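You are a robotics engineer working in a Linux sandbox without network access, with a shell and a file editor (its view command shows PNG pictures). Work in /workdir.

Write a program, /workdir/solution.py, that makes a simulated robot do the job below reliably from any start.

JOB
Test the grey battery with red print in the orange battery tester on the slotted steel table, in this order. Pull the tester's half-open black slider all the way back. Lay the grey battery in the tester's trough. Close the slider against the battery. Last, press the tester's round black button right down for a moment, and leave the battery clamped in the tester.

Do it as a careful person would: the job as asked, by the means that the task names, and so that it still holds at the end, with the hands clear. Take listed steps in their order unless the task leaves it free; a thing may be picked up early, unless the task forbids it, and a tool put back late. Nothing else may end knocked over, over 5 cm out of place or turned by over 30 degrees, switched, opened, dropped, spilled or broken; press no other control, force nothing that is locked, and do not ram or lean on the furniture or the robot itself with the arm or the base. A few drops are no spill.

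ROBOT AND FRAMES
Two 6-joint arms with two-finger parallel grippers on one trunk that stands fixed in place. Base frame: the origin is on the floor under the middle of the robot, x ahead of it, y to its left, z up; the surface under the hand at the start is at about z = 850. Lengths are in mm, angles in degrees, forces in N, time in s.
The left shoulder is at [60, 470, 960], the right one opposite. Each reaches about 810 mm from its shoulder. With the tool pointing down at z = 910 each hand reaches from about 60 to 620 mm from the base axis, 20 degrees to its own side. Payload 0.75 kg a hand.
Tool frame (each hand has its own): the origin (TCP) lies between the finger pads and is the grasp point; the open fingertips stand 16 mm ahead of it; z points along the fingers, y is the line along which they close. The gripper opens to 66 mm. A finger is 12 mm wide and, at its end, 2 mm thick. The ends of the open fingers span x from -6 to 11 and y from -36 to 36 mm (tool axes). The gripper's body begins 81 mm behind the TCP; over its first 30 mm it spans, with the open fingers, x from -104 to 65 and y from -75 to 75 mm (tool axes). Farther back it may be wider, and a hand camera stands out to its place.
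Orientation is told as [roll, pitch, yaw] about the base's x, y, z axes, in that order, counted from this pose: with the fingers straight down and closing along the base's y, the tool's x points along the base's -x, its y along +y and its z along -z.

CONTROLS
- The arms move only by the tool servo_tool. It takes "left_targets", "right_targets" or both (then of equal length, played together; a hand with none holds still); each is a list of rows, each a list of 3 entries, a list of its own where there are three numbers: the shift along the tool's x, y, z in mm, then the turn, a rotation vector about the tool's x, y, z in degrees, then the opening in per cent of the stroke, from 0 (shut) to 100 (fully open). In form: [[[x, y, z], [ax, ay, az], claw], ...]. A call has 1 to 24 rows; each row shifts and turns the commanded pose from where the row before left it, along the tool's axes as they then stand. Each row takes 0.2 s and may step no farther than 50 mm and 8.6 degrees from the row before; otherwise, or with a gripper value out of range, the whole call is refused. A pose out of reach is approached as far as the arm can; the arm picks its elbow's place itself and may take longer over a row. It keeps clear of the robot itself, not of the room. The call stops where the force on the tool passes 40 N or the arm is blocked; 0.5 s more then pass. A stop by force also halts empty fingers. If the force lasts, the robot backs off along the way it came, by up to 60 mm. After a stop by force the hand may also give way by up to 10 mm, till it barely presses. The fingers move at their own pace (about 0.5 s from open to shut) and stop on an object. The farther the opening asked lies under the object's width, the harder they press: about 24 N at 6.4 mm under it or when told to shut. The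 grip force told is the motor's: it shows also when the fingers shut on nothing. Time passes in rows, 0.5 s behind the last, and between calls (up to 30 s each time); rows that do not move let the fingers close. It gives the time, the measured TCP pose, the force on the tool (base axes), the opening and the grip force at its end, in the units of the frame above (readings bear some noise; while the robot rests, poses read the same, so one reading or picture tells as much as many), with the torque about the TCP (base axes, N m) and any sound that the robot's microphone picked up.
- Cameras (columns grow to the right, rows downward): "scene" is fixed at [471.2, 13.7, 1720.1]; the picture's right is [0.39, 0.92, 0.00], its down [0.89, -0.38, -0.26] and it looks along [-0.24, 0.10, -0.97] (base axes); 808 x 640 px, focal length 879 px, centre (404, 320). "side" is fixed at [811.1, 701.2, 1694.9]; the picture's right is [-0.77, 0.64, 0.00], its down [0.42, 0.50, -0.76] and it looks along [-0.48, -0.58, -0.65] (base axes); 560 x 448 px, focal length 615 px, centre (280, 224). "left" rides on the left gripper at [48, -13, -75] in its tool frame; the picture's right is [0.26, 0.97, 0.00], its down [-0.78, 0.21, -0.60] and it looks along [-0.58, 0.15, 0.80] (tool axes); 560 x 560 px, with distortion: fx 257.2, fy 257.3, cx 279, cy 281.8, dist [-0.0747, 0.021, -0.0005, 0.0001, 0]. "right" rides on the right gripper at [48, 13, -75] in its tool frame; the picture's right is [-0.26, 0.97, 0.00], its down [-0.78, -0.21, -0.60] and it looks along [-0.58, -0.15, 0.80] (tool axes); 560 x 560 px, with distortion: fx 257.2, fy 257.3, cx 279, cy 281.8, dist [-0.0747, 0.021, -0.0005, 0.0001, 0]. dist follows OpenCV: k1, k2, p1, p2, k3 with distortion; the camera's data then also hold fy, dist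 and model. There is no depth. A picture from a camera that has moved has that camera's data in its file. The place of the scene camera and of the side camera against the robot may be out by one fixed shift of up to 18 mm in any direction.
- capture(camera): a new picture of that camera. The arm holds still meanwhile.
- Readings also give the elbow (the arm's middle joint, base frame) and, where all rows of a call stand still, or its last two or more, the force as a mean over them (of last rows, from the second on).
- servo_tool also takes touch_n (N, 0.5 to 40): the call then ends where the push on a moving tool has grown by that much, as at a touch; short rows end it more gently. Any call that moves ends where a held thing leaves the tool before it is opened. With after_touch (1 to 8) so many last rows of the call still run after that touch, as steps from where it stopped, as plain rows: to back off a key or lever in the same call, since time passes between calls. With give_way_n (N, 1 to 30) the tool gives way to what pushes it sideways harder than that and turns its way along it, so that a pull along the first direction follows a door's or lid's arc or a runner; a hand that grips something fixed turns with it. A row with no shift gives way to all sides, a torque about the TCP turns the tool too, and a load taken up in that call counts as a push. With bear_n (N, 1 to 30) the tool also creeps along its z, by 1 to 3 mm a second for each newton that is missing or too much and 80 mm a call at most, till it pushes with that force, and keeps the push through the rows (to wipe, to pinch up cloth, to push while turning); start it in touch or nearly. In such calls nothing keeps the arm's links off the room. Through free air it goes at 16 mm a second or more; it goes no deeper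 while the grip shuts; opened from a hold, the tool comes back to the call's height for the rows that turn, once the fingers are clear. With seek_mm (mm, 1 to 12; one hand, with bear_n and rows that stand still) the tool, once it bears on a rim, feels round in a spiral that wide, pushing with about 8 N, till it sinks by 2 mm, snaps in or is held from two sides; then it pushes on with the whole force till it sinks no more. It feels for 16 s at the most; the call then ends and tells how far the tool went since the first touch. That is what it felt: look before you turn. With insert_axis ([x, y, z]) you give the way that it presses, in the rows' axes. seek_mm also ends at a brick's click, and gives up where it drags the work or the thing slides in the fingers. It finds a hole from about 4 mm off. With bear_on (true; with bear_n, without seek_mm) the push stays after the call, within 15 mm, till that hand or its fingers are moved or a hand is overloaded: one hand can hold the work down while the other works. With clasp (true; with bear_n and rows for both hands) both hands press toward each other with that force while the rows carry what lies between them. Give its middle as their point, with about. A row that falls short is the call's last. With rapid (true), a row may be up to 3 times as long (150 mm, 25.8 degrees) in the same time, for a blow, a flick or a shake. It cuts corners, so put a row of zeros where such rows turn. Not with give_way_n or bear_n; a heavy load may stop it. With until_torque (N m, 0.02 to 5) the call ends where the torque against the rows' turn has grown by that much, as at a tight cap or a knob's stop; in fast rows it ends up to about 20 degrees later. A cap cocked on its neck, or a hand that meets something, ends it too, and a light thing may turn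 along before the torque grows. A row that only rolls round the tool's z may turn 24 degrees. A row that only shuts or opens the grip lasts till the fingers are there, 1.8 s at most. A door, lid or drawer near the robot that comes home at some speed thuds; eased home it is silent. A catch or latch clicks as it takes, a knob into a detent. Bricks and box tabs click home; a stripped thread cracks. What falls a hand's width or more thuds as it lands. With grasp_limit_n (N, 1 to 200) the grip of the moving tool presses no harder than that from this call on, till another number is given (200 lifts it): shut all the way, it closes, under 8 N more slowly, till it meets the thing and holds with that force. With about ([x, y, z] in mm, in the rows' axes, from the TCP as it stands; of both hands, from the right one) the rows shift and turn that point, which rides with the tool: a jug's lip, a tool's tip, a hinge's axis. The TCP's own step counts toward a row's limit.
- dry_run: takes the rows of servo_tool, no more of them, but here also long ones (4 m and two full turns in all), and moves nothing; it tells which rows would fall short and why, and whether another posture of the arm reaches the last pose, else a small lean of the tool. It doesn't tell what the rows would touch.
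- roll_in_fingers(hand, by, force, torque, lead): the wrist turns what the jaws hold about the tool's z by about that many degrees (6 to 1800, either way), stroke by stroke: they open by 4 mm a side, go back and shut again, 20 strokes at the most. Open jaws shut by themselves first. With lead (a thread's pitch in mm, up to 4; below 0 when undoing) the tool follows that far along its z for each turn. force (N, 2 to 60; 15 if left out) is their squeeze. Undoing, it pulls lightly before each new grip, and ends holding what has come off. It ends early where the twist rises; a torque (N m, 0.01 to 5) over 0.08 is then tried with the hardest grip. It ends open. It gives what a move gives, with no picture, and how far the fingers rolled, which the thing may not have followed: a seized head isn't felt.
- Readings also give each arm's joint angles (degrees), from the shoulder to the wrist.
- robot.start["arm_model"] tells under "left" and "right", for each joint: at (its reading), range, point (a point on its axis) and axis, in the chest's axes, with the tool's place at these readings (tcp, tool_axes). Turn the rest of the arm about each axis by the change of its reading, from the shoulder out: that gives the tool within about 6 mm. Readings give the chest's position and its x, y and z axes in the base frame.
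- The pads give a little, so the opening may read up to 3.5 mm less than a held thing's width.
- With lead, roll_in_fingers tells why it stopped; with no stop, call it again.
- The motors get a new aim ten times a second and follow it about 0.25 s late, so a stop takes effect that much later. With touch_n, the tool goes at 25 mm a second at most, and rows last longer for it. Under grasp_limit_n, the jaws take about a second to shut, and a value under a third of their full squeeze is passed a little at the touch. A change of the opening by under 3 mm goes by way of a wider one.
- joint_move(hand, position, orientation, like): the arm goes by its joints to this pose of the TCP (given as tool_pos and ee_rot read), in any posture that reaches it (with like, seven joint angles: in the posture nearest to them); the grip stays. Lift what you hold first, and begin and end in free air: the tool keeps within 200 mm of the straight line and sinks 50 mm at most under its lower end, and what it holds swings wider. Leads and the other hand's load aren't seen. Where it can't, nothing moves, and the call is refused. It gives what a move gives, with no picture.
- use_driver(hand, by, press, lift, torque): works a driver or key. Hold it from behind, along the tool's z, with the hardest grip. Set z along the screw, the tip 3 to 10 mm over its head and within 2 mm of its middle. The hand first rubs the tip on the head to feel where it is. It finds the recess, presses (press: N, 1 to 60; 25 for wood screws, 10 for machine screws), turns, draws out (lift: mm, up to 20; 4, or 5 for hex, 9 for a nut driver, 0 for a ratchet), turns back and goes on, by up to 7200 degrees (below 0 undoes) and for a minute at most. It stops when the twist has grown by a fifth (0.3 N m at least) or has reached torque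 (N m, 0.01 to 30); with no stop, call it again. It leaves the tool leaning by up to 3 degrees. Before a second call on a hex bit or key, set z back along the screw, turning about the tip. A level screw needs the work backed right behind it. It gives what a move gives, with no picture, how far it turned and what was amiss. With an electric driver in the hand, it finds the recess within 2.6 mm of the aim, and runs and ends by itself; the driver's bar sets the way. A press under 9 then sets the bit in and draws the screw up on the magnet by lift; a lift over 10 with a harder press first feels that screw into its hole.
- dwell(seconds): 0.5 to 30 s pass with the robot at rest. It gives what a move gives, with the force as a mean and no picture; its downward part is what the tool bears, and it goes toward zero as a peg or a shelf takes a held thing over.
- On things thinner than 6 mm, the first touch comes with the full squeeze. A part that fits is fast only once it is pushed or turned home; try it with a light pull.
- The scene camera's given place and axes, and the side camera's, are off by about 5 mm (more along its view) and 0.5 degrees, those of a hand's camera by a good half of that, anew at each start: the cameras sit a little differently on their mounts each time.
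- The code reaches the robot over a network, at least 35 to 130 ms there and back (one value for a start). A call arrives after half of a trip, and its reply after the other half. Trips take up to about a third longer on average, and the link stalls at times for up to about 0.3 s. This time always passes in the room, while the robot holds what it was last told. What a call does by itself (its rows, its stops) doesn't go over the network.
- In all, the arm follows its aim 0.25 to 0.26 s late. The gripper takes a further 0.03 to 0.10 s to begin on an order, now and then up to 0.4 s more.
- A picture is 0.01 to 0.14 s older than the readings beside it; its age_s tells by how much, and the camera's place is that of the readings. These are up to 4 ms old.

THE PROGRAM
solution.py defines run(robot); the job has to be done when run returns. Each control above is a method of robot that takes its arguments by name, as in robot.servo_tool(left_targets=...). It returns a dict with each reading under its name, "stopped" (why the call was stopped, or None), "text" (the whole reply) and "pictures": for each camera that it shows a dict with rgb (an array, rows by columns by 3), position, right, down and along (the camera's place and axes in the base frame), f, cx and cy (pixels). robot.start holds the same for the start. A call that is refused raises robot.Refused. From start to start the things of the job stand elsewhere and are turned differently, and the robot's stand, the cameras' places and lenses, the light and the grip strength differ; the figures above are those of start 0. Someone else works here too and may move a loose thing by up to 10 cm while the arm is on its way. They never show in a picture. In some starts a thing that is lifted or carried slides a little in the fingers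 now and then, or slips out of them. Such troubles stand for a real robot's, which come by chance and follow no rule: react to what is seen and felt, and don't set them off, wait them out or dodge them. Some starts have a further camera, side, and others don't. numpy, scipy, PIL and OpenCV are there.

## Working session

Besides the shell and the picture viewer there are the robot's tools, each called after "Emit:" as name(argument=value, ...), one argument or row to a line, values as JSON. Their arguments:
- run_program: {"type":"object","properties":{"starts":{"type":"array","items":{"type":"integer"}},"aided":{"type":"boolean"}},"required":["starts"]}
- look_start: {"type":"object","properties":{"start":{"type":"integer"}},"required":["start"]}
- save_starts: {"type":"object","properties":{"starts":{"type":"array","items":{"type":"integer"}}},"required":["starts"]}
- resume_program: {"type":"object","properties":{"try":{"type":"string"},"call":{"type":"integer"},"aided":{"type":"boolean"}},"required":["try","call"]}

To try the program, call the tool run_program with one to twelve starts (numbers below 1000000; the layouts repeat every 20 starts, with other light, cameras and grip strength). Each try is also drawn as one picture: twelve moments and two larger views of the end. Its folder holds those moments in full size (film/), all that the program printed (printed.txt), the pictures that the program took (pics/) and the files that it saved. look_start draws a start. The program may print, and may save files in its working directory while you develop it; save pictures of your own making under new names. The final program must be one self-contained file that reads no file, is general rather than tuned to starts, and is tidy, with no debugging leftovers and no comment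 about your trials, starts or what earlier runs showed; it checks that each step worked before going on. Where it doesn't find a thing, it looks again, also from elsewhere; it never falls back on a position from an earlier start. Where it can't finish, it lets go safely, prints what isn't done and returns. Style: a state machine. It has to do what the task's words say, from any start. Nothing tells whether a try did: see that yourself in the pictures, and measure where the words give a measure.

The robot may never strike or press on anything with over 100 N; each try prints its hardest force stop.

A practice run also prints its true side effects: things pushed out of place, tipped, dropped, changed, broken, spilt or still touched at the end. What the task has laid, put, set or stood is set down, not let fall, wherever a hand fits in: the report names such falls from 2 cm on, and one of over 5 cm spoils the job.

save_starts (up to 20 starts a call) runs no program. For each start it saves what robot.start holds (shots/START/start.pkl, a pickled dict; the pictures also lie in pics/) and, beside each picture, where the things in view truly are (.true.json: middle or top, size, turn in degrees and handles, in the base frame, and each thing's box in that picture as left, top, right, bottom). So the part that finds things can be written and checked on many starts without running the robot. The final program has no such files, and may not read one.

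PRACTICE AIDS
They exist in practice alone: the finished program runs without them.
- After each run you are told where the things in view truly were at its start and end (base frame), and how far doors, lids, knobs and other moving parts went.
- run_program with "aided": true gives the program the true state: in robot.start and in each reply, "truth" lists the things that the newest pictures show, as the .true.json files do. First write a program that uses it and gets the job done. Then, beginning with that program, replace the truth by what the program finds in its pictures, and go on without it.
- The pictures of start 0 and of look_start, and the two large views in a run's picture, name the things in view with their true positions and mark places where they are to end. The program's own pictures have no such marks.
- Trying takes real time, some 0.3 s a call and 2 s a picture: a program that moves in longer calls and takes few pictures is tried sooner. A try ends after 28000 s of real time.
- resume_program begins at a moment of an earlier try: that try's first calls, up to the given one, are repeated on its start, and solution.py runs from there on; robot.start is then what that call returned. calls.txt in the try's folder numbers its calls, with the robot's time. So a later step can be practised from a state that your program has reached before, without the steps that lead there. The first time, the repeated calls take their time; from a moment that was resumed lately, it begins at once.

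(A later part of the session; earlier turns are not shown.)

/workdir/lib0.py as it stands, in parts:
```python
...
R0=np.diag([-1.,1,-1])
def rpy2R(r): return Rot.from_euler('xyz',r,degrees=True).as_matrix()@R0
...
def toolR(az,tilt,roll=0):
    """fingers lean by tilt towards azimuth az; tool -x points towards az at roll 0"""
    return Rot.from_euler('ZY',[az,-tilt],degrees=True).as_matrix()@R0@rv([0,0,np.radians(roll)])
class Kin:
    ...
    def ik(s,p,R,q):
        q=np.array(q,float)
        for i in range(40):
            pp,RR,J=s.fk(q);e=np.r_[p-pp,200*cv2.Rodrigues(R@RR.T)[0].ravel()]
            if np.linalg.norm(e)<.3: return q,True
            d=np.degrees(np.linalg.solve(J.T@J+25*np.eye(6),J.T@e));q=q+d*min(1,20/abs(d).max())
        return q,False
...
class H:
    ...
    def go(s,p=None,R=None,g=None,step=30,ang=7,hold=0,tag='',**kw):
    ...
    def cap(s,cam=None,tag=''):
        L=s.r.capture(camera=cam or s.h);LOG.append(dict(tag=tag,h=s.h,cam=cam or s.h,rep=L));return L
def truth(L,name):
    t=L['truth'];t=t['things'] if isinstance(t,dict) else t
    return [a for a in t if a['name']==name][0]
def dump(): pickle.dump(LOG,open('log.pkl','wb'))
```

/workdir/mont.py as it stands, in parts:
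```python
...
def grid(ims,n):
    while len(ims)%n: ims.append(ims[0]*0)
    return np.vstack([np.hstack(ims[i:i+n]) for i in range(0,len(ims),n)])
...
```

View /workdir/v/a.png

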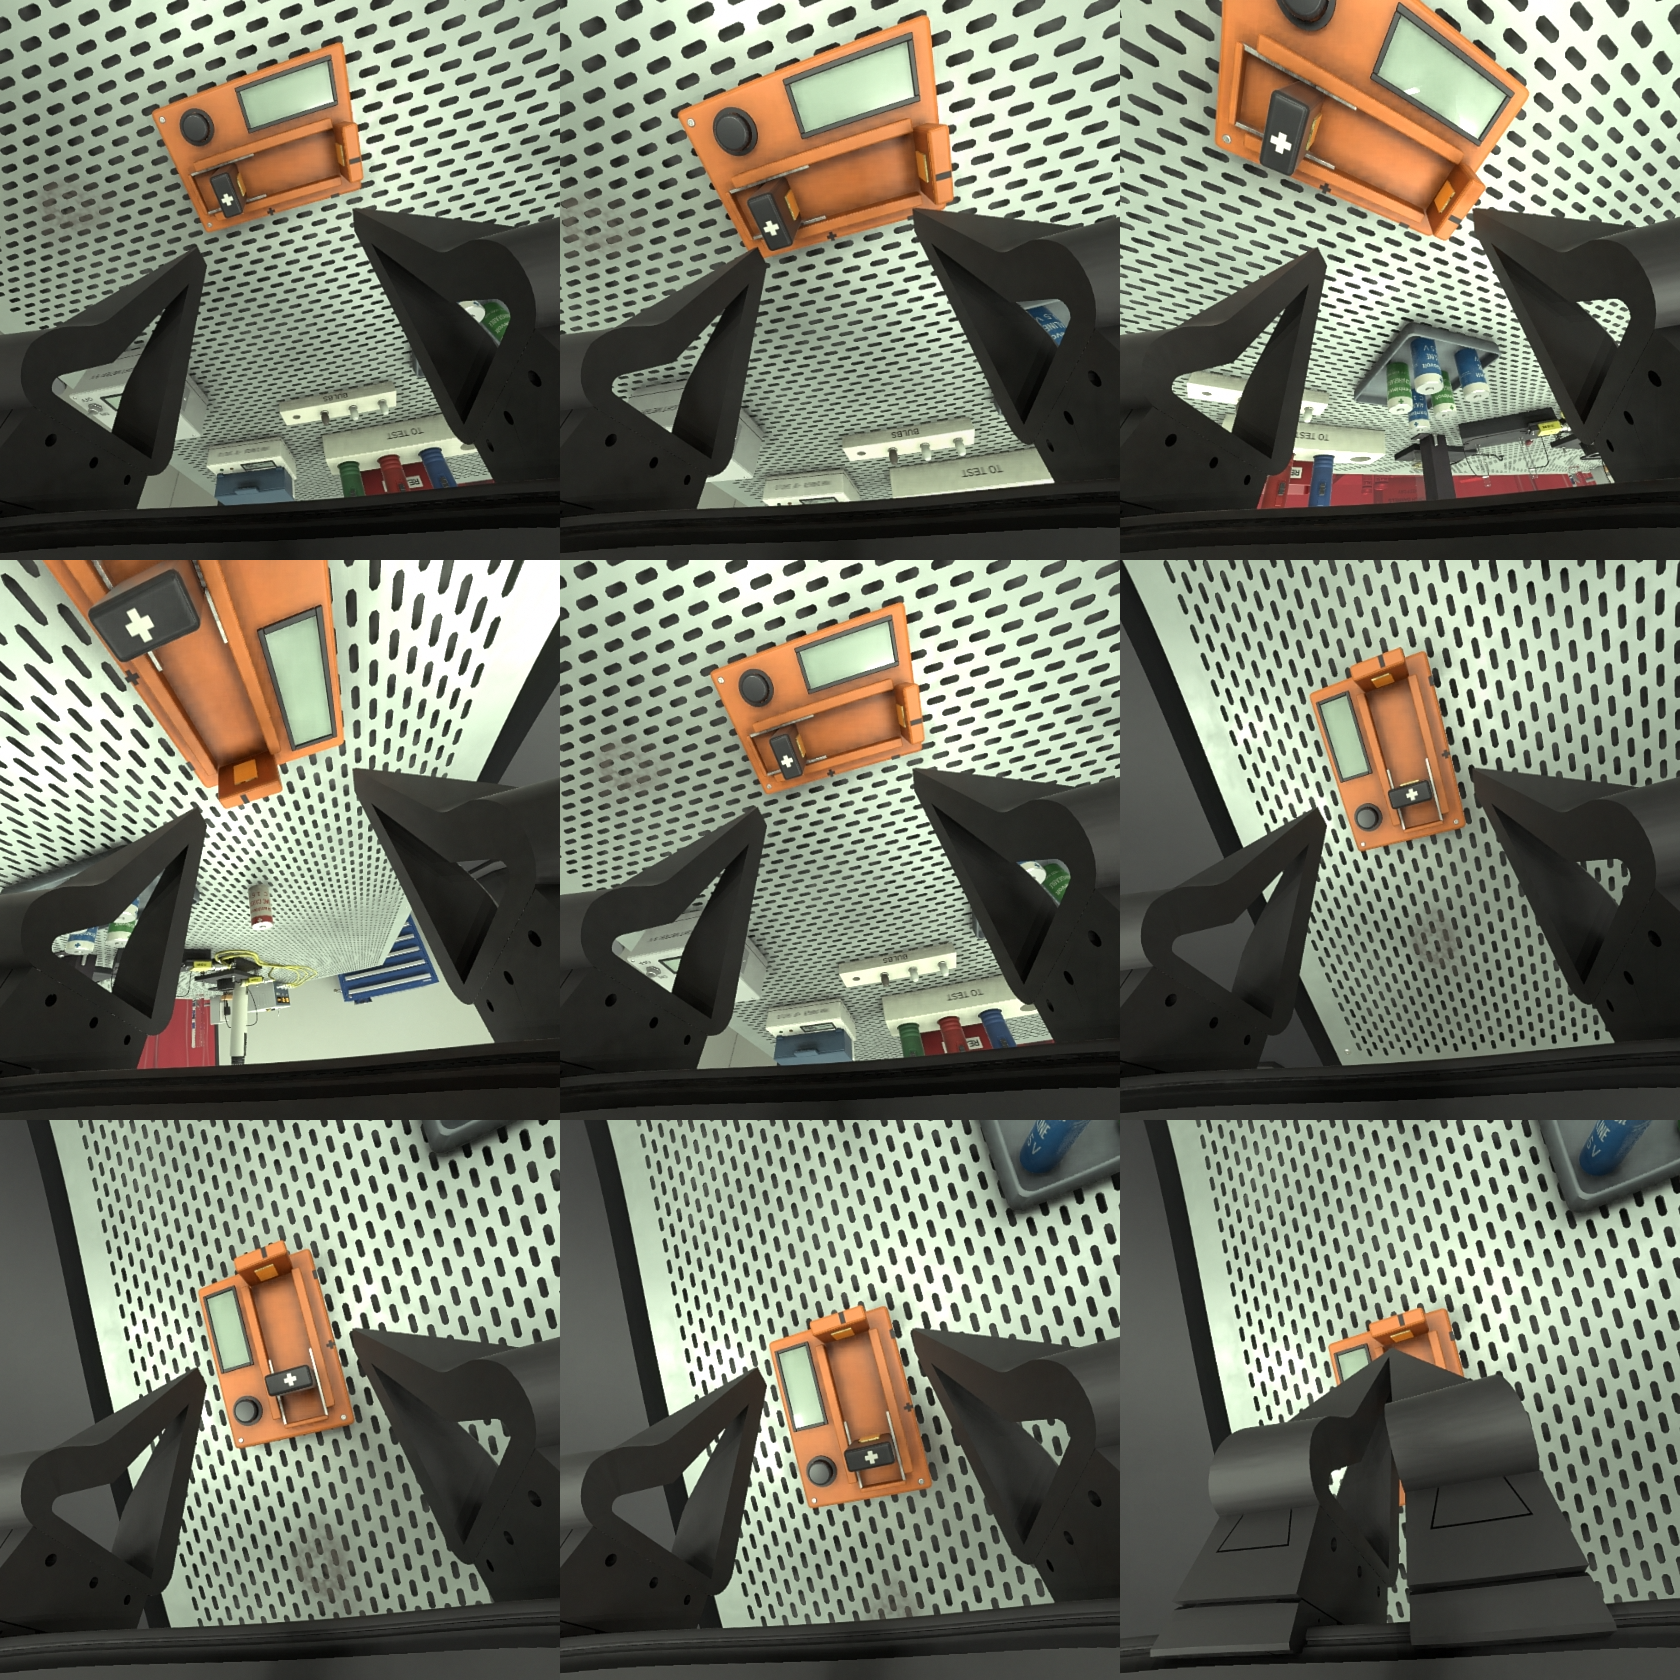

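```bash
cd /workdir; cat > cam.py <<'E'
import numpy as np, cv2, pickle, json
from scipy.spatial.transform import Rotation as Rot
from scipy.optimize import least_squares
class Cam:
    def __init__(s,pic):
        s.rgb=pic['rgb'];s.p=np.array(pic['position'],float)
        M=np.array([pic['right'],pic['down'],pic['along']],float).T
        u,_,v=np.linalg.svd(M);s.R=u@v
        s.K=np.array([[pic['f'],0,pic['cx']],[0,pic.get('fy',pic['f']),pic['cy']],[0,0,1]])
        s.d=np.array(pic.get('dist',np.zeros(5)),float)
    def proj(s,P):
        q=(np.asarray(P,float)-s.p)@s.R;z=np.maximum(q[...,2],1e-3);x=q[...,0]/z;y=q[...,1]/z
        k1,k2,p1,p2,k3=s.d;r=x*x+y*y;g=1+r*(k1+r*(k2+r*k3))
        return np.stack([(x*g+2*p1*x*y+p2*(r+2*x*x))*s.K[0,0]+s.K[0,2],(y*g+p1*(r+2*y*y)+2*p2*x*y)*s.K[1,1]+s.K[1,2]],-1)
    def norm(s,uv):
        n=cv2.undistortPointsIter(np.asarray(uv,float).reshape(-1,1,2),s.K,s.d,None,None,(3,20,1e-6)).reshape(-1,2)
        return np.c_[n,np.ones(len(n))]
    def plane(s,uv,z):
        r=s.norm(uv)@s.R.T;return s.p+r*((z-s.p[2])/r[:,2])[:,None]
    def rect(s,x0,x1,y0,y1,z,res):
        X,Y=np.meshgrid(np.arange(x0,x1,res),np.arange(y0,y1,res),indexing='ij')
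        uv=s.proj(np.stack([X,Y,X*0+z],-1)).astype(np.float32)
        return cv2.remap(s.rgb,uv[...,0],uv[...,1],cv2.INTER_CUBIC)
E
python3 - <<'E'
from cam import *
for i in range(0,20,2):
    s=pickle.load(open(f'shots/{i}/start.pkl','rb'));c=Cam(s['pictures']['scene'])
    T=[t for t in json.load(open(f'shots/{i}/pics/000_scene.true.json'))['things'] if t['name']=='battery tester'][0]['centre']
    im=c.rect(T[0]-100,T[0]+156,T[1]-200,T[1]+312,850,1.)
    g=im[...,1].astype(np.float32);g=g-cv2.GaussianBlur(g,(0,0),6);g*=np.outer(np.hanning(256),np.hanning(512))
    F=np.abs(np.fft.fftshift(np.fft.fft2(g,(2048,2048))))
    out=[]
    for k in range(6):
        a,b=np.unravel_index(F.argmax(),F.shape);F[a-20:a+20,b-20:b+20]=0
        if a>=1024: out.append((round(2048/(a-1024+1e-9),2),round(2048/(b-1024+1e-9),2)))
    print(i,out)
    if i==2: cv2.imwrite('v/a.png',c.rect(T[0]-150,T[0]+100,T[1]-150,T[1]+200,850,.35)[...,::-1])
E
```

```text
0 [(np.float64(10.14), np.float64(-2048.0)), (np.float64(20.28), np.float64(-20.48)), (np.float64(20.28), np.float64(20.69))]
2 [(np.float64(10.19), np.float64(-2048.0)), (np.float64(20.48), np.float64(-20.69)), (np.float64(20.28), np.float64(20.9))]
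4 [(np.float64(10.19), np.float64(-1024.0)), (np.float64(20.28), np.float64(20.9)), (np.float64(20.69), np.float64(-20.48))]
6 [(np.float64(10.14), np.float64(-2048.0)), (np.float64(20.28), np.float64(-20.48)), (np.float64(20.28), np.float64(20.69))]
8 [(np.float64(10.19), np.float64(2048000000000.0)), (np.float64(20.48), np.float64(20.69)), (np.float64(20.28), np.float64(-20.69))]
10 [(np.float64(10.24), np.float64(-1024.0)), (np.float64(20.48), np.float64(-20.48)), (np.float64(20.28), np.float64(20.9))]
12 [(np.float64(10.24), np.float64(2048.0)), (np.float64(20.69), np.float64(20.9)), (np.float64(20.48), np.float64(-20.9))]
14 [(np.float64(10.19), np.float64(2048000000000.0)), (np.float64(20.48), np.float64(-20.69)), (np.float64(20.28), np.float64(20.69))]
16 [(np.float64(10.29), np.float64(-2048.0)), (np.float64(20.69), np.float64(-20.69)), (np.float64(20.48), np.float64(21.11))]
18 [(np.float64(10.24), np.float64(-1024.0)), (np.float64(20.28), np.float64(21.11)), (np.float64(20.69), np.float64(-20.69))]
```

View /workdir/v/a.png

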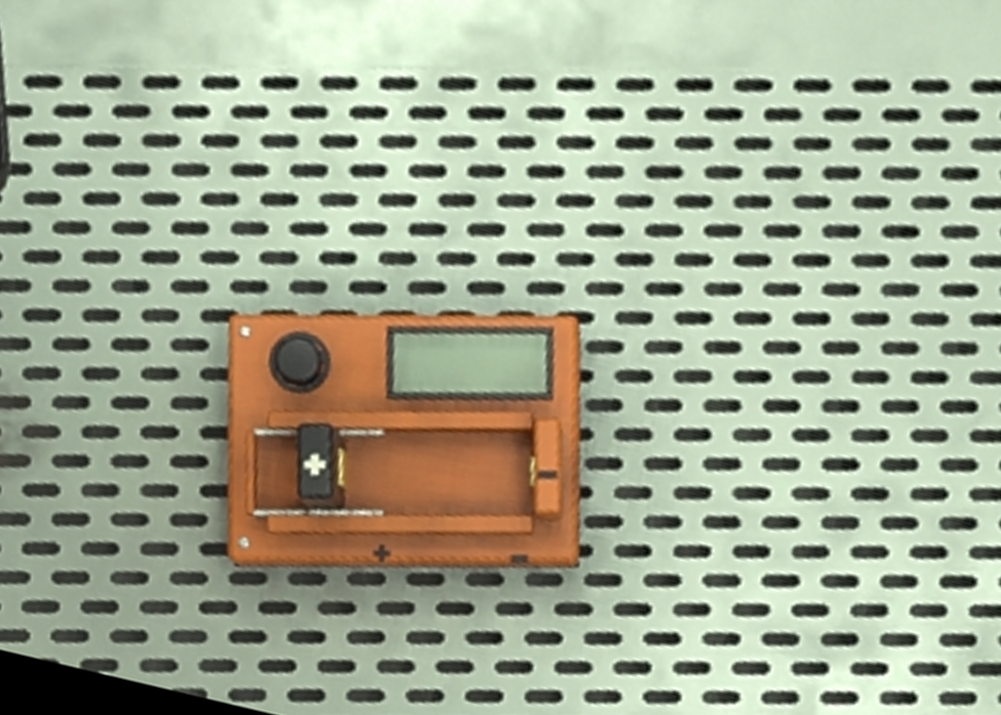

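```bash
cd /workdir; cat > lat.py <<'E'
from cam import *
PX,PY=10.2,20.7
def blobs(c):
    g=c.rgb[...,1].astype(np.float32)
    k=cv2.getStructuringElement(cv2.MORPH_RECT,(21,21))
    bg=cv2.blur(cv2.morphologyEx(g,cv2.MORPH_CLOSE,k),(5,5))
    m=((g<.6*bg)&(bg>70)).astype(np.uint8)
    n,l,st,ce=cv2.connectedComponentsWithStats(m,connectivity=4)
    uv=ce[1:];st=st[1:]
    r=c.norm(uv)@c.R.T;t=(850-c.p[2])/np.minimum(r[:,2],-1e-3)
    area=st[:,4]*t**2/c.K[0,0]**2/np.maximum(-r[:,2],1e-3)
    H,W=g.shape
    ok=(r[:,2]<-.2)&(st[:,4]>=8)&(area>25)&(area<110)&(st[:,0]>0)&(st[:,1]>0)&(st[:,0]+st[:,2]<W)&(st[:,1]+st[:,3]<H)
    return uv[ok],area[ok],st[ok,4]
def snap(P,o,px=PX,py=PY):
    i=np.round((P[:,0]-o[0])/px);j=np.round((P[:,1]-o[1])/py-i/2)
    return np.c_[i*px,(j+i/2)*py]+o
def fit(c):
    uv,area,npx=blobs(c);n=c.norm(uv);p0,R0=c.p.copy(),c.R.copy()
    def pts(x,k=slice(None)):
        r=n[k]@(Rot.from_rotvec(x[:3]).as_matrix()@R0).T
        return p0[:2]+r[:,:2]*((850-p0[2]-x[3])/r[:,2])[:,None]
    P=pts(np.zeros(4));D=np.linalg.norm(P[:,None]-P,axis=2)
    full=np.where((D<28).sum(1)>=9)[0];full=full[np.argsort(np.linalg.norm(P[full]-p0[:2],axis=1))]
    best=None
    for s in full[:40:8]:
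        x=np.r_[0,0,0,0,P[s]]
        for rad in (18,28,40,60,90,130,200,300):
            Q=pts(x);S=snap(Q,x[4:]);k=(D[s]<rad)&(np.linalg.norm(Q-S,axis=1)<(4 if rad<50 else 2));G=S[k]-x[4:]
            w=(100/np.linalg.norm(np.c_[Q[k]-p0[:2],np.full(k.sum(),p0[2]-850)],axis=1))[:,None]
            x=least_squares(lambda x:np.r_[((pts(x,k)-G-x[4:])*w).ravel()/.3,x[:3]/.06,x[3]/8],x,loss='soft_l1',x_scale=[.01]*3+[1]*3,max_nfev=8).x
        e=np.linalg.norm(pts(x)-snap(pts(x),x[4:]),axis=1);sc=(e<1).sum()
        if best is None or sc>best[0]:best=(sc,x,e)
        if sc>.6*len(uv):break
    sc,x,e=best
    c.R=Rot.from_rotvec(x[:3]).as_matrix()@R0;c.p=p0+[0,0,x[3]];c.o=x[4:]
    c.uv=uv[e<1];c.G=snap(pts(x),x[4:])[e<1]
    return sc,len(uv),x,np.median(e)
if __name__=='__main__':
    import time
    L=pickle.load(open('runs/002_start0/log.pkl','rb'))
    for l in L:
        if 'cam' in l:
            c=Cam(l['rep']['pictures'][l['cam']]);t=time.time()
            try:
                sc,n,x,e=fit(c);print(l['cam'],sc,n,np.round(np.degrees(x[:3]),2),np.round(x[3],1),round(e,2),round(time.time()-t,2))
            except Exception as E: print(l['cam'],E)
    for i in range(20):
        s=pickle.load(open(f'shots/{i}/start.pkl','rb'));o=[]
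        for h in ['left','right','scene']:
            c=Cam(s['pictures'][h])
            try:
                sc,n,x,e=fit(c);o.append(f"{h} {sc}/{n} {np.round(np.degrees(x[:3]),1)} {x[3]:.1f} {e:.2f}")
            except Exception as E: o.append(str(E))
        print(i,' | '.join(o))
E
python3 lat.py
```

```text
scene 942 973 [-0.05 -0.06  0.2 ] 4.4 0.1 0.54
right 580 641 [ 1.6   2.39 -1.36] 10.7 0.23 0.08
right 443 513 [ 1.61  2.41 -1.74] 10.6 0.21 0.05
right 306 350 [ 1.64  2.59 -1.91] 9.2 0.17 0.04
right 295 320 [ 1.55  2.78 -2.03] 7.9 0.18 0.04
right 575 635 [ 1.6   2.37 -1.41] 10.7 0.22 0.06
right 410 457 [ 1.81  2.6  -2.54] 10.8 0.17 0.05
right 449 468 [ 1.93  2.6  -2.15] 10.4 0.1 0.05
right 382 395 [ 2.09  2.61 -2.27] 10.9 0.09 0.04
right 354 372 [ 1.99  2.76 -2.23] 10.7 0.09 0.07
scene 904 932 [-0.07 -0.07  0.2 ] 4.5 0.1 0.1
side 914 999 [ 0.01 -0.1   0.14] -4.1 0.38 0.15
right 323 332 [ 1.99  2.77 -2.19] 10.8 0.08 0.04
0 left 819/907 [-0.  -0.6  1.5] 0.5 0.24 | right 624/680 [ 1.6  2.4 -1.7] 10.4 0.20 | scene 836/874 [-0.1 -0.1  0.2] 4.4 0.10
1 left 337/346 [-2.5 -1.3  6.4] 4.3 0.20 | right 413/447 [-4.4 -5.3  4.9] -6.3 0.18 | scene 849/894 [-0.2 -0.4  0.1] -2.5 0.12
2 left 713/771 [-3.1  4.3  1.1] 4.7 0.31 | right 346/367 [ 1.1 -0.9 -2. ] -6.7 0.18 | scene 822/860 [0.1 0.1 0.2] -1.0 0.10
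3 left 608/648 [-1.6  0.4  1.3] -3.5 0.24 | right 357/374 [ 0.1 -0.4 -0. ] 6.8 0.20 | scene 1023/1077 [ 0.1  0.2 -0.2] 6.8 0.20
4 left 695/756 [-0.5  0.7  1. ] -0.4 0.27 | right 395/439 [-1.7 -1.7  3.6] -0.5 0.19 | scene 1189/1222 [-0.2 -0.1  0.5] -1.7 0.14
5 left 588/629 [-0.6  1.2  0.8] -3.8 0.22 | right 383/406 [ 0.  -0.5 -2.2] -7.1 0.18 | scene 976/1017 [ 0.3  0.3 -0.1] 8.0 0.11
6 left 638/703 [-1.4  0.7  0. ] 5.3 0.28 | right 337/352 [-1.2 -2.4 -4.6] -4.6 0.28 | scene 1806/1856 [-0.2 -0.1  0.2] 6.9 0.20
7 left 662/708 [ 2.6  2.3 -2.8] 1.1 0.24 | right 401/432 [-1.9 -3.5 -4.8] -3.5 0.20 | scene 669/702 [ 0.3 -0.   0.1] 6.7 0.15
8 left 540/572 [-1.4  2.3 -0.9] -2.0 0.20 | right 405/444 [-0.7 -1.4 -3.8] -1.7 0.21 | scene 675/710 [ 0.7 -0.4 -0.1] 4.2 0.14
9 left 649/698 [-1.7 -1.3  3.2] -2.1 0.23 | right 368/395 [ 0.4 -4.2  1.3] 0.6 0.20 | scene 1395/1445 [ 0.3 -0.1  0.1] 3.5 0.17
10 left 530/568 [-0.9  3.  -2.3] 2.3 0.29 | right 573/619 [-1.1 -0.9  4.6] -6.1 0.24 | scene 1033/1065 [-0.6  0.   0.2] 0.6 0.13
11 left 641/694 [-0.2 -1.3 -0.8] -4.7 0.23 | right 418/465 [ 0.8  0.3 -1.4] 3.1 0.19 | scene 1247/1295 [-0.1 -0.1 -0.2] -4.9 0.11
12 left 660/708 [ 1.5 -2.3 -1. ] -5.3 0.24 | right 675/755 [-0.4 -1.1  2.7] -6.7 0.28 | scene 651/687 [-0.2  0.  -0.2] -4.7 0.14
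13 left 645/700 [-3.7  1.1  2.5] 2.5 0.24 | right 608/660 [2.7 0.6 5.9] -7.1 0.20 | scene 600/683 [ 0.6 -0.5  0.4] -3.9 0.38
14 left 459/470 [ 1.5  1.1 -1.2] -6.4 0.18 | right 570/606 [ 0.4  1.9 -1.7] 9.1 0.23 | scene 1160/1212 [ 0.1 -0.   0.1] -0.3 0.14
15 left 684/736 [1.5 2.2 0.6] -0.5 0.25 | right 363/387 [-1.9 -1.8 -1.8] 0.6 0.18 | scene 912/981 [-0.1  0.  -0.3] 5.6 0.15
16 left 653/696 [ 2.1 -0.  -3.5] -9.8 0.24 | right 645/694 [ 2.1  0.5 -4.5] -0.2 0.26 | scene 721/767 [-0.4  0.1  0.5] -6.7 0.10
17 left 713/760 [ 2.6 -1.8 -2.6] -1.5 0.21 | right 450/475 [ 1.8  1.9 -0.5] -2.5 0.22 | scene 881/906 [-0.  -0.2 -0.1] 8.8 0.13
18 left 777/839 [ 0.6  2.4 -1.3] 3.0 0.28 | right 594/647 [ 1.9  3.6 -0.3] 7.3 0.24 | scene 901/940 [-0.7 -0.3  0.4] -4.7 0.18
19 left 770/842 [-1.3  3.3  0.4] 1.3 0.26 | right 451/473 [-1.5  0.4 -1.4] 1.8 0.20 | scene 637/681 [-0.2 -0.3 -0.6] -5.8 0.14
```

```bash
cd /workdir; cat > geo.py <<'E'
from lat import *
import lat
# aspect ratio
asp=[];zs=[]
for i in range(20):
    s=pickle.load(open(f'shots/{i}/start.pkl','rb'));c=Cam(s['pictures']['scene']);z0=c.p[2];fit(c);n=c.norm(c.uv);R0=c.R;p=c.p
    def f(x):
        r=n@(Rot.from_rotvec(x[:3]).as_matrix()@R0).T
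        return ((p[:2]+r[:,:2]*((850-z0)/r[:,2])[:,None])-((c.G-c.o)*x[3:5]+c.o+x[5:])).ravel()
    x=least_squares(f,[0,0,0,1,1,0,0],loss='soft_l1',f_scale=.2).x;asp.append([x[3]*PX,x[4]*PY])
asp=np.array(asp);print(asp.mean(0),asp.std(0),(asp[:,1]/asp[:,0]).mean(),(asp[:,1]/asp[:,0]).std())
L=pickle.load(open('runs/002_start0/log.pkl','rb'))
C=[]
for l in L:
    if l.get('cam')=='right':
        c=Cam(l['rep']['pictures']['right']);fit(c);C.append(c)
# chain lattice offsets
for c in C:
    d=snap(c.o[None],C[0].o)[0]-c.o;print(np.round(d,1));c.p[:2]+=d
pickle.dump(C,open('v/C.pkl','wb'))
ims=[C[k].rect(325,445,-105,45,872,.2) for k in (1,2,7,8)]
for im in ims:
    for x in range(330,445,10): cv2.line(im,(0,(x-325)*5),(8,(x-325)*5),(0,0,255));cv2.putText(im,str(x),(8,(x-325)*5+4),0,.35,(0,0,255))
    for y in range(-100,45,10): cv2.line(im,((y+105)*5,0),((y+105)*5,8),(0,0,255));cv2.putText(im,str(y),((y+105)*5-10,20),0,.35,(0,0,255))
cv2.imwrite('v/a.png',np.vstack([np.hstack(ims[:2]),np.hstack(ims[2:])])[...,::-1])
E
python3 geo.py
```

```text
[10.18494308 20.68330681] [0.0593548  0.12224768] 2.030771992505014 0.00039395876275354443
[0. 0.]
[0.2 0.9]
[-2.3 -1.9]
[-1.2 -5.4]
[ 0.2 -0.1]
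[3.2 0.1]
[-3.   7.4]
[-1.3  5.6]
[-1.5  5.2]
[-1.3  5.3]
```

View /workdir/v/a.png

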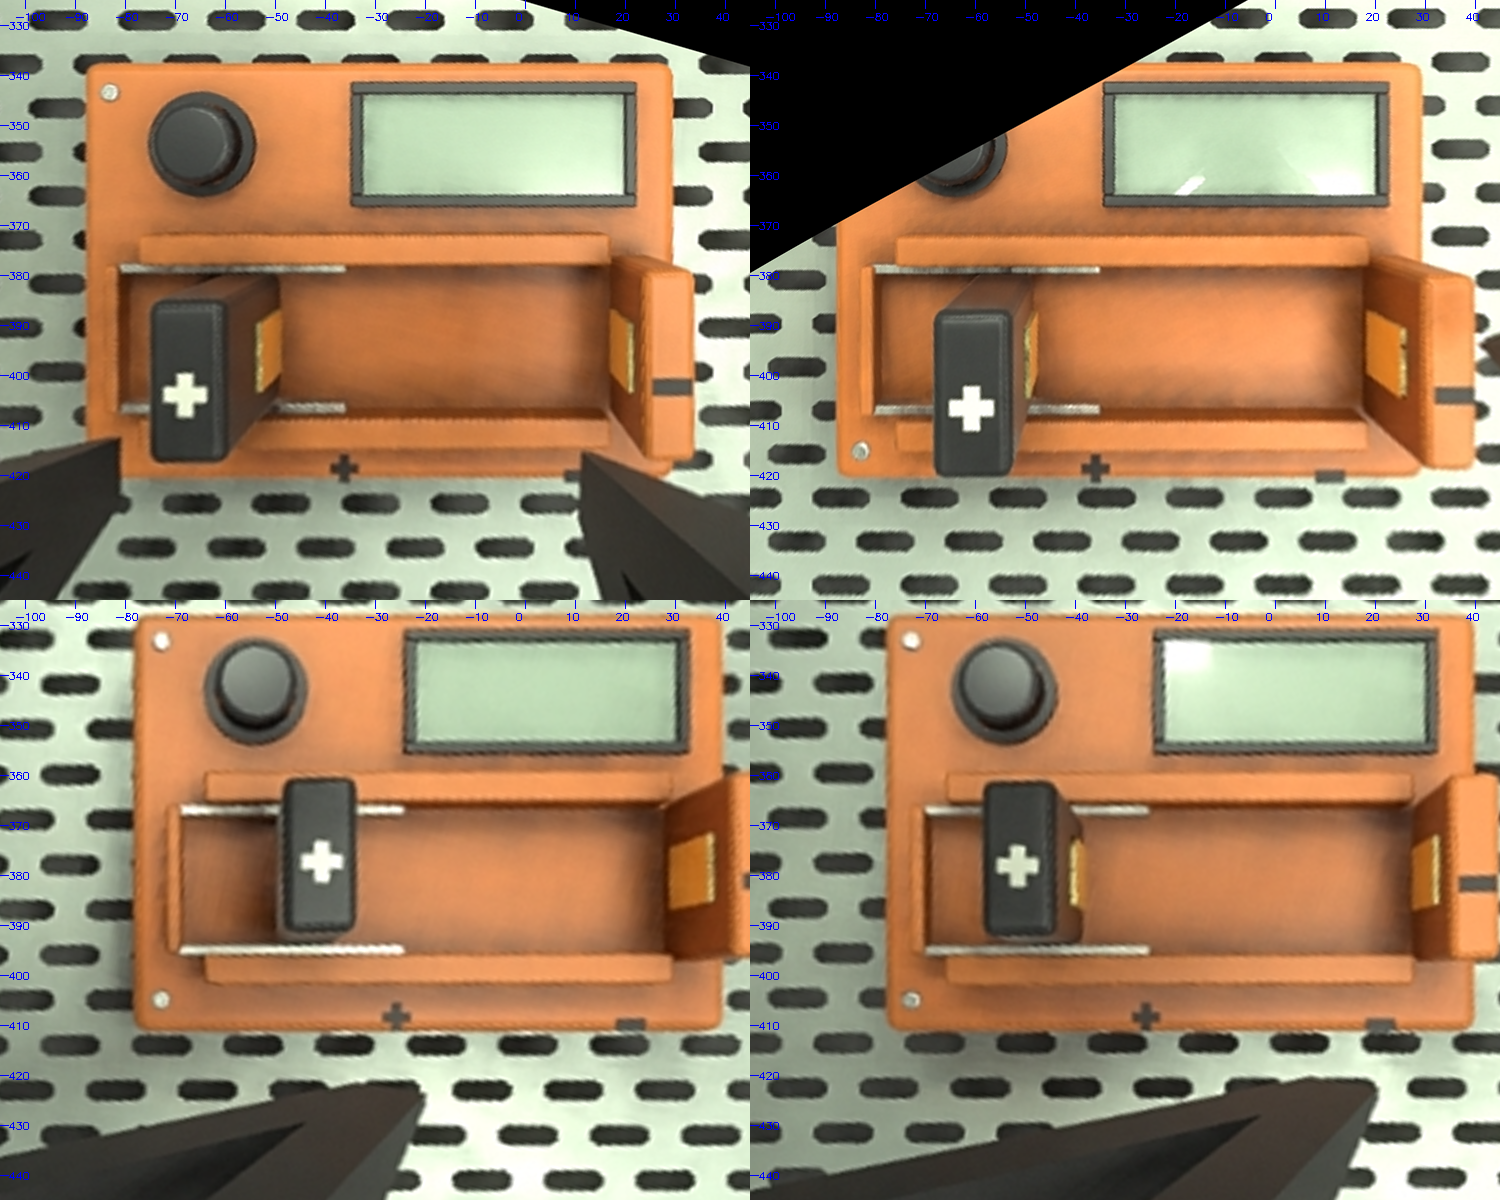

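```bash
cd /workdir; cat > e2.py <<'E'
def run(robot):
    B=np.array(truth(robot.start,'zinc carbon battery')['centre'])
    r=H(robot,'right');l=H(robot,'left')
    l.go(g=40,hold=3);l.cap();l.go(g=0,hold=3);l.cap();l.go(g=100,hold=3)
    for az,tilt,off in [(0,0,(20,0,110)),(0,0,(10,0,70)),(-30,20,(-20,10,70)),(-10,50,(-50,8,55)),(-10,50,(-40,8,35))]:
        l.go(B+off,toolR(az,tilt),tag=str((az,tilt,off)),hold=1);l.cap()
    l.go(l.p+[-20,0,100]);l.go([330,100,1060],toolR(-80,50),hold=1)
    r.go([350,-110,1060],toolR(0,0),hold=1);l.cap()
    r.go(g=0,hold=3);l.cap();r.cap()
    r.go(R=toolR(90,0),g=40,hold=3);l.cap();r.cap()
    r.go(g=0,hold=3);l.cap()
    l.go([250,300,1100],toolR(0,0))
    r.go([350,-150,1050],toolR(0,0),g=100)
    rng=np.random.default_rng(0)
    for i in range(40):
        r.go(r.p+rng.normal(size=3)*(6 if i%2 else 15)+.3*(np.array([390,-80,1000])-r.p),toolR(-90+rng.normal()*3,-20+rng.normal()*3),tag='rnd',hold=i%3)
        if i%4==0:r.cap()
    dump()
E
cat lib0.py e2.py > solution.py
```

```text
(no output)
```

Emit:
run_program(
  starts=[0],
  aided=true,
)

```text
start 0: the program ran to its end; ended at 78 s after 79 calls; force stops 0; side effects: none; picture: runs/003_start0/film.png
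truly, at the start (base frame, mm): tester contact slider middle [392.0, -55.0, 890.0], slid to 13.0 (shut 0.0, open 30.0); zinc carbon battery middle [454.0, 218.0, 875.0], turned -7.0 degrees; battery tester trough top [392.0, -17.0, 872.0], turned -90.0 degrees; battery test button middle [354.0, -65.0, 876.0], slid to -0.0 (shut 0.0, open 3.0); battery tester middle [380.0, -30.0, 874.0], turned -90.0 degrees; alkaline battery middle [543.0, 101.0, 879.0], turned -115.0 degrees; alkaline battery middle [543.0, 158.0, 879.0], turned -140.0 degrees; light meter switch middle [556.0, -282.0, 923.0], turned to -18.0 degrees (shut -18.0, open 18.0); rechargeable battery middle [595.0, 99.0, 879.0], turned -65.0 degrees; rechargeable battery middle [595.0, 156.0, 879.0], turned -90.0 degrees; battery tray middle [595.0, 130.0, 858.0], turned -88.0 degrees; light meter middle [595.0, -250.0, 878.0], turned -90.0 degrees; alkaline battery middle [647.0, 154.0, 879.0], turned -40.0 degrees; torch bulb middle [715.0, 30.0, 869.0], turned -90.0 degrees; blackened torch bulb middle [715.0, -50.0, 869.0], turned -90.0 degrees; torch bulb middle [715.0, -10.0, 869.0], turned -90.0 degrees
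truly, at the end (base frame, mm): tester contact slider middle [392.0, -55.0, 890.0], slid to 13.0 (shut 0.0, open 30.0); zinc carbon battery middle [454.0, 218.0, 875.0], turned -7.0 degrees; battery tester trough top [392.0, -17.0, 872.0], turned -90.0 degrees; battery test button middle [354.0, -65.0, 876.0], slid to -0.0 (shut 0.0, open 3.0); battery tester middle [380.0, -30.0, 874.0], turned -90.0 degrees; light meter switch middle [556.0, -282.0, 923.0], turned to -18.0 degrees (shut -18.0, open 18.0); light meter middle [595.0, -250.0, 878.0], turned -90.0 degrees; alkaline battery middle [543.0, 101.0, 879.0], turned -115.0 degrees; rechargeable battery middle [595.0, 99.0, 879.0], turned -65.0 degrees; alkaline battery middle [543.0, 158.0, 879.0], turned -140.0 degrees; battery tray middle [595.0, 130.0, 858.0], turned -88.0 degrees; rechargeable battery middle [595.0, 156.0, 879.0], turned -90.0 degrees; blackened torch bulb middle [715.0, -50.0, 869.0], turned -90.0 degrees; bulb rack middle [715.0, -30.0, 858.0], turned -90.0 degrees; torch bulb middle [715.0, -10.0, 869.0], turned -90.0 degrees; torch bulb middle [715.0, 30.0, 869.0], turned -90.0 degrees
truly, parts that move: tester contact slider slides from 0 (shut) to 30 (open) mm: 13 at the start, 13 to 13 on the way, 13 at the end; battery test button slides from 0 (shut) to 3 (open) mm: -0 at the start, -0 to -0 on the way, -0 at the end; light meter switch turns from -18 (shut) to 18 (open) degrees: -18 at the start, -18 to -18 on the way, -18 at the end; limit switch roller lever turns from 0 (shut) to 9 (open) degrees: -0 at the start, -0 to -0 on the way, -0 at the end
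 cmd [ 388.2  -71.5 1004.8] err [ -0.8   2.7 -12.3] [-1.2  0.9  0.1] F [16.2, 17.0, 2.7] w 65.6 0.0 q [44.8, 21.5, 0.0, 76.1, 16.8, 67.5, 132.2] None []
rnd right t 64.2 cmd [ 373.1  -70.  1008.7] err [  0.6  -1.5 -13.8] [-0.9  1.2 -0.1] F [-2.5, -3.8, -8.9] w 65.6 0.0 q [46.0, 21.5, 0.0, 75.0, 15.7, 71.8, 129.0] None []
rnd right t 65.2 cmd [ 384.4  -64.6 1013. ] err [-0.9 -1.4  2.4] [ 0.4 -0.3  0.2] F [-15.0, -16.5, -7.9] w 65.6 0.1 q [47.7, 22.3, 0.0, 69.3, 9.8, 74.7, 143.1] None []
rnd right t 66.3 cmd [ 391.2  -62.9 1014.7] err [-3.6 -0.   3.5] [-0.  -0.4 -0.1] F [-12.8, -11.8, -4.9] w 65.6 0.2 q [46.2, 23.3, 0.0, 67.6, 13.6, 75.5, 133.2] None []
rnd right t 67.6 cmd [ 388.7  -79.4 1009.6] err [ 0.5  3.9 -8.3] [-0.6  0.6  0.8] F [13.8, 15.1, 4.2] w 65.6 0.0 q [45.8, 23.3, 0.0, 70.3, 11.7, 75.1, 135.6] None []
rnd right t 68.4 cmd [384.7 -78.3 994. ] err [  0.3   2.1 -11.9] [-1.2  1.1  0.1] F [15.6, 16.6, 2.3] w 65.6 0.1 q [45.2, 22.0, 0.0, 76.6, 14.5, 68.8, 133.0] None []
rnd right t 69.6 cmd [377.4 -77.  995.2] err [ -0.    2.8 -11.3] [-1.3  0.9  0.4] F [14.8, 15.6, 1.5] w 65.6 0.1 q [44.4, 17.7, 0.0, 84.6, 20.5, 60.1, 130.2] None []
rnd right t 71.0 cmd [388.9 -82.4 988.7] err [-0.4 -0.8  2.7] [ 0.5 -0.5 -0.2] F [-14.8, -15.1, -5.9] w 65.6 0.0 q [45.8, 22.3, 0.0, 73.6, 10.4, 72.9, 134.5] None []
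rnd right t 71.8 cmd [388.9 -81.2 983.1] err [-0.1  1.1  8.6] [ 0.5 -0.5 -0.1] F [2.8, 2.8, 7.3] w 65.6 0.1 q [44.8, 22.4, 0.0, 73.9, 13.8, 72.2, 126.9] None []
rnd right t 72.8 cmd [ 405.2  -80.1 1001.9] err [-2.8 -0.9  3.6] [ 0.4 -0.5  0.3] F [-16.1, -14.5, -7.1] w 65.6 0.0 q [43.5, 23.2, 0.0, 70.0, 13.9, 74.2, 129.6] None []
rnd right t 74.1 cmd [ 399.8  -88.9 1007.5] err [  0.4   1.9 -12.7] [-1.   0.9  0.6] F [16.9, 16.0, 4.3] w 65.6 0.0 q [43.2, 21.2, 0.0, 75.5, 14.4, 69.4, 135.0] None []
rnd right t 74.9 cmd [ 393.8 -101.9 1014.5] err [  2.9   2.4 -11.9] [-0.7  0.8  0.1] F [14.9, 15.3, 2.1] w 65.6 0.1 q [41.6, 19.1, 0.0, 77.5, 16.7, 70.5, 128.3] None []
rnd right t 75.9 cmd [ 395.8  -98.2 1018.5] err [  0.   -1.4 -10.6] [-0.7  0.6 -0.2] F [-4.9, -4.5, -8.5] w 65.6 0.0 q [41.5, 19.0, 0.0, 76.7, 16.9, 71.7, 127.1] None []
rnd right t 77.2 cmd [ 364.9 -112.3 1029.2] err [  3.3   0.3 -10.1] [-0.6  1.   0. ] F [16.8, 13.7, 4.9] w 65.6 0.1 q [42.9, 13.2, 0.0, 83.0, 16.2, 71.1, 129.6] None []
rnd right t 78.0 cmd [ 382.3 -110.3 1016.9] err [-2.7 -0.8  2.7] [ 0.6 -0.3  0.4] F [-14.3, -11.8, -7.1] w 65.6 0.0 q [42.8, 14.8, 0.0, 80.2, 14.0, 72.0, 130.9] None []
```

```bash
cd /workdir; python3 - <<'E'
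from mont import *
import glob
f=sorted(glob.glob('runs/003_start0/pics/0*_left.png'))[1:]
print(f)
cv2.imwrite('v/a.png',grid([cv2.imread(f[i]) for i in (0,3,4,5,6,7,8,9,10)],3))
exec(open('lib0.py').read())
s=pickle.load(open('/workdir/shots/0/start.pkl','rb'))
L=pickle.load(open('runs/003_start0/log.pkl','rb'))
k=Kin(s,'right');prev=None
np.set_printoptions(suppress=True,linewidth=200,precision=2)
for l in L:
    if l['tag']=='rnd':
        r=l['rep'];qm=np.array(r['right_joint angles'])[[0,1,3,4,5,6]]
        q,_=k.ik(np.array(r['right_tool_pos']),rpy2R(r['right_ee_rot']),qm);qc,_=k.ik(l['p'],l['R'],qm)
        if prev is not None: print('dq',qc-prev,'err',q-qc, 'fk',abs(q-qm).max().round(2))
        prev=qc
E
```

```text
['runs/003_start0/pics/002_left.png', 'runs/003_start0/pics/004_left.png', 'runs/003_start0/pics/008_left.png', 'runs/003_start0/pics/010_left.png', 'runs/003_start0/pics/013_left.png', 'runs/003_start0/pics/015_left.png', 'runs/003_start0/pics/017_left.png', 'runs/003_start0/pics/022_left.png', 'runs/003_start0/pics/024_left.png', 'runs/003_start0/pics/028_left.png', 'runs/003_start0/pics/031_left.png']
dq [ 1.07  3.23 -2.41  0.97 -3.21  2.68] err [-0.24 -0.48  0.38  0.03  0.3  -0.39] fk 0.06
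dq [ 1.14  2.09  5.88  1.17 -7.42 -3.08] err [-0.07 -0.75 -0.59 -0.26  0.14  0.3 ] fk 0.1
dq [ 1.98  3.57 -7.02 -6.28  7.62  3.51] err [-0.25 -0.82  0.59  0.45 -0.38 -0.5 ] fk 0.07
dq [ 1.78  4.22 -4.92 -0.13 -0.02  2.06] err [-0.22 -0.63  0.34  0.26 -0.04 -0.47] fk 0.12
dq [-1.42 -1.61  3.08  1.52 -3.06  0.08] err [ 0.14  0.9  -0.19 -0.14  0.19 -0.14] fk 0.11
dq [ 0.46 -1.83  2.3   0.67  0.16 -2.76] err [-0.33  1.6  -0.15  0.01 -0.23 -0.07] fk 0.06
dq [ 0.    2.42 -5.14 -3.19  5.31  1.  ] err [-0.22 -0.72  0.7   0.6  -0.36 -0.82] fk 0.06
dq [ 2.33 -0.58 -2.86  2.13  0.36  2.32] err [-0.2   0.    0.18 -0.24  0.17 -0.21] fk 0.09
dq [ 0.27  3.5  -7.6  -2.02  6.76 -1.28] err [-0.24 -0.83  0.73  0.34 -0.64  0.02] fk 0.06
dq [ -5.21  -6.25  12.6    7.15 -10.64  -5.26] err [ 0.19  1.44 -0.33 -0.3   0.35  0.18] fk 0.0
dq [ 1.06  1.   -1.96 -3.43  0.2   7.57] err [-0.11  0.43  0.75  0.36 -0.07 -0.21] fk 0.06
dq [-0.54 -1.83 -2.12 -1.91  6.56 -0.91] err [ 0.25  1.46  0.51  0.21 -0.38  0.23] fk 0.05
dq [-1.46 -0.33  3.02  7.64 -5.98 -7.55] err [ 0.04  1.51 -0.46 -0.2   0.48  0.07] fk 0.0
dq [  4.58   7.63 -15.48 -11.73  13.58  12.67] err [-0.26 -0.75  0.5   0.09 -0.16 -0.37] fk 0.09
dq [ 0.02 -1.65  3.64  0.04 -1.22 -2.25] err [-0.26  0.96  0.31 -0.03 -0.2  -0.12] fk 0.08
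dq [ -3.9   -5.99  14.17   7.97 -14.74  -4.45] err [-0.02  1.25  0.19 -0.   -0.17 -0.11] fk 0.06
dq [  2.45   6.24 -11.96  -7.43  11.47   4.87] err [-0.21 -0.77  0.65  0.18 -0.48 -0.09] fk 0.05
dq [ 1.26  0.95  1.72  2.92 -6.01 -0.1 ] err [ 0.03 -0.76 -0.14 -0.38  0.1   0.03] fk 0.0
dq [-2.21 -2.46  6.18  4.21 -7.01 -2.78] err [ 0.21  1.6  -0.25 -0.09  0.05 -0.06] fk 0.07
dq [  1.92   6.31 -11.11  -5.77   9.29   4.13] err [-0.22 -0.32  0.15  0.31 -0.26 -0.19] fk 0.07
dq [-0.08 -5.03  7.58  0.31 -4.3   2.69] err [-0.18  2.17 -1.23  0.04  0.68 -0.5 ] fk 0.08
dq [ 0.03 -0.02  0.2   1.13  2.07 -7.36] err [-0.17  1.47 -0.07 -0.24 -0.52  0.11] fk 0.07
dq [ 0.81  1.52 -3.47 -0.95  3.11 -0.4 ] err [-0.24 -0.03  0.61  0.25 -0.33  0.1 ] fk 0.05
dq [-1.07  0.36  0.32  1.54 -4.72  4.86] err [ 0.25 -0.39  0.08 -0.14  0.35 -0.29] fk 0.11
dq [-1.86 -4.14  7.1   3.57 -3.58 -6.12] err [ 0.39  1.53 -0.31 -0.33  0.1   0.45] fk 0.09
dq [ 1.72  0.35 -2.06 -1.63  4.72 -2.66] err [-0.25  1.15  0.69  0.26 -0.32 -0.25] fk 0.11
dq [ 1.55  2.73 -5.83 -5.84  2.99 14.28] err [-0.07 -0.76  0.83  0.14 -0.57 -0.4 ] fk 0.09
dq [ -1.96   1.05  -1.43   4.25   0.42 -10.73] err [ 0.44 -0.77  0.53 -0.42 -0.12  0.52] fk 0.12
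dq [-0.21 -2.37  4.23 -2.32 -0.95  3.38] err [ 0.23  1.55 -0.97  0.08  0.4  -0.5 ] fk 0.05
dq [-0.56 -1.59  6.14  3.14 -6.41 -3.35] err [ 0.19  1.77 -0.73 -0.17  0.52  0.26] fk 0.07
dq [-0.95 -4.22  8.06  6.25 -8.73 -2.83] err [ 0.35  1.77 -0.87 -0.5   0.61  0.34] fk 0.04
dq [  1.71   7.1  -12.63 -10.55  14.17   4.52] err [ 0.01 -0.76  0.77 -0.01 -0.78  0.09] fk 0.0
dq [-1.15 -0.09  1.69  3.52 -1.9  -7.91] err [ 0.12 -0.58 -0.64 -0.11  0.42  0.37] fk 0.04
dq [-1.23  1.23 -5.37 -0.07  2.83  3.44] err [ 0.15 -0.99  0.95  0.01 -0.48 -0.31] fk 0.1
dq [-0.35 -4.68  6.79  0.58 -5.39  5.52] err [ 0.14  1.62 -0.3  -0.07  0.12 -0.42] fk 0.14
dq [-1.47 -2.16  2.07  2.16  1.47 -6.95] err [-0.02  1.73 -0.5   0.02 -0.16 -0.17] fk 0.07
dq [-0.03  1.02 -2.28  0.37  1.62 -1.34] err [-0.06  0.61  0.97 -0.08 -0.61 -0.08] fk 0.0
dq [ 1.68 -6.67  7.5  -1.07 -1.25  2.81] err [-0.38  1.5  -0.32  0.33  0.14 -0.44] fk 0.1
dq [-0.42  3.94 -3.87 -2.28  1.42  1.49] err [ 0.03 -0.85  0.85  0.34 -0.47 -0.56] fk 0.05
```

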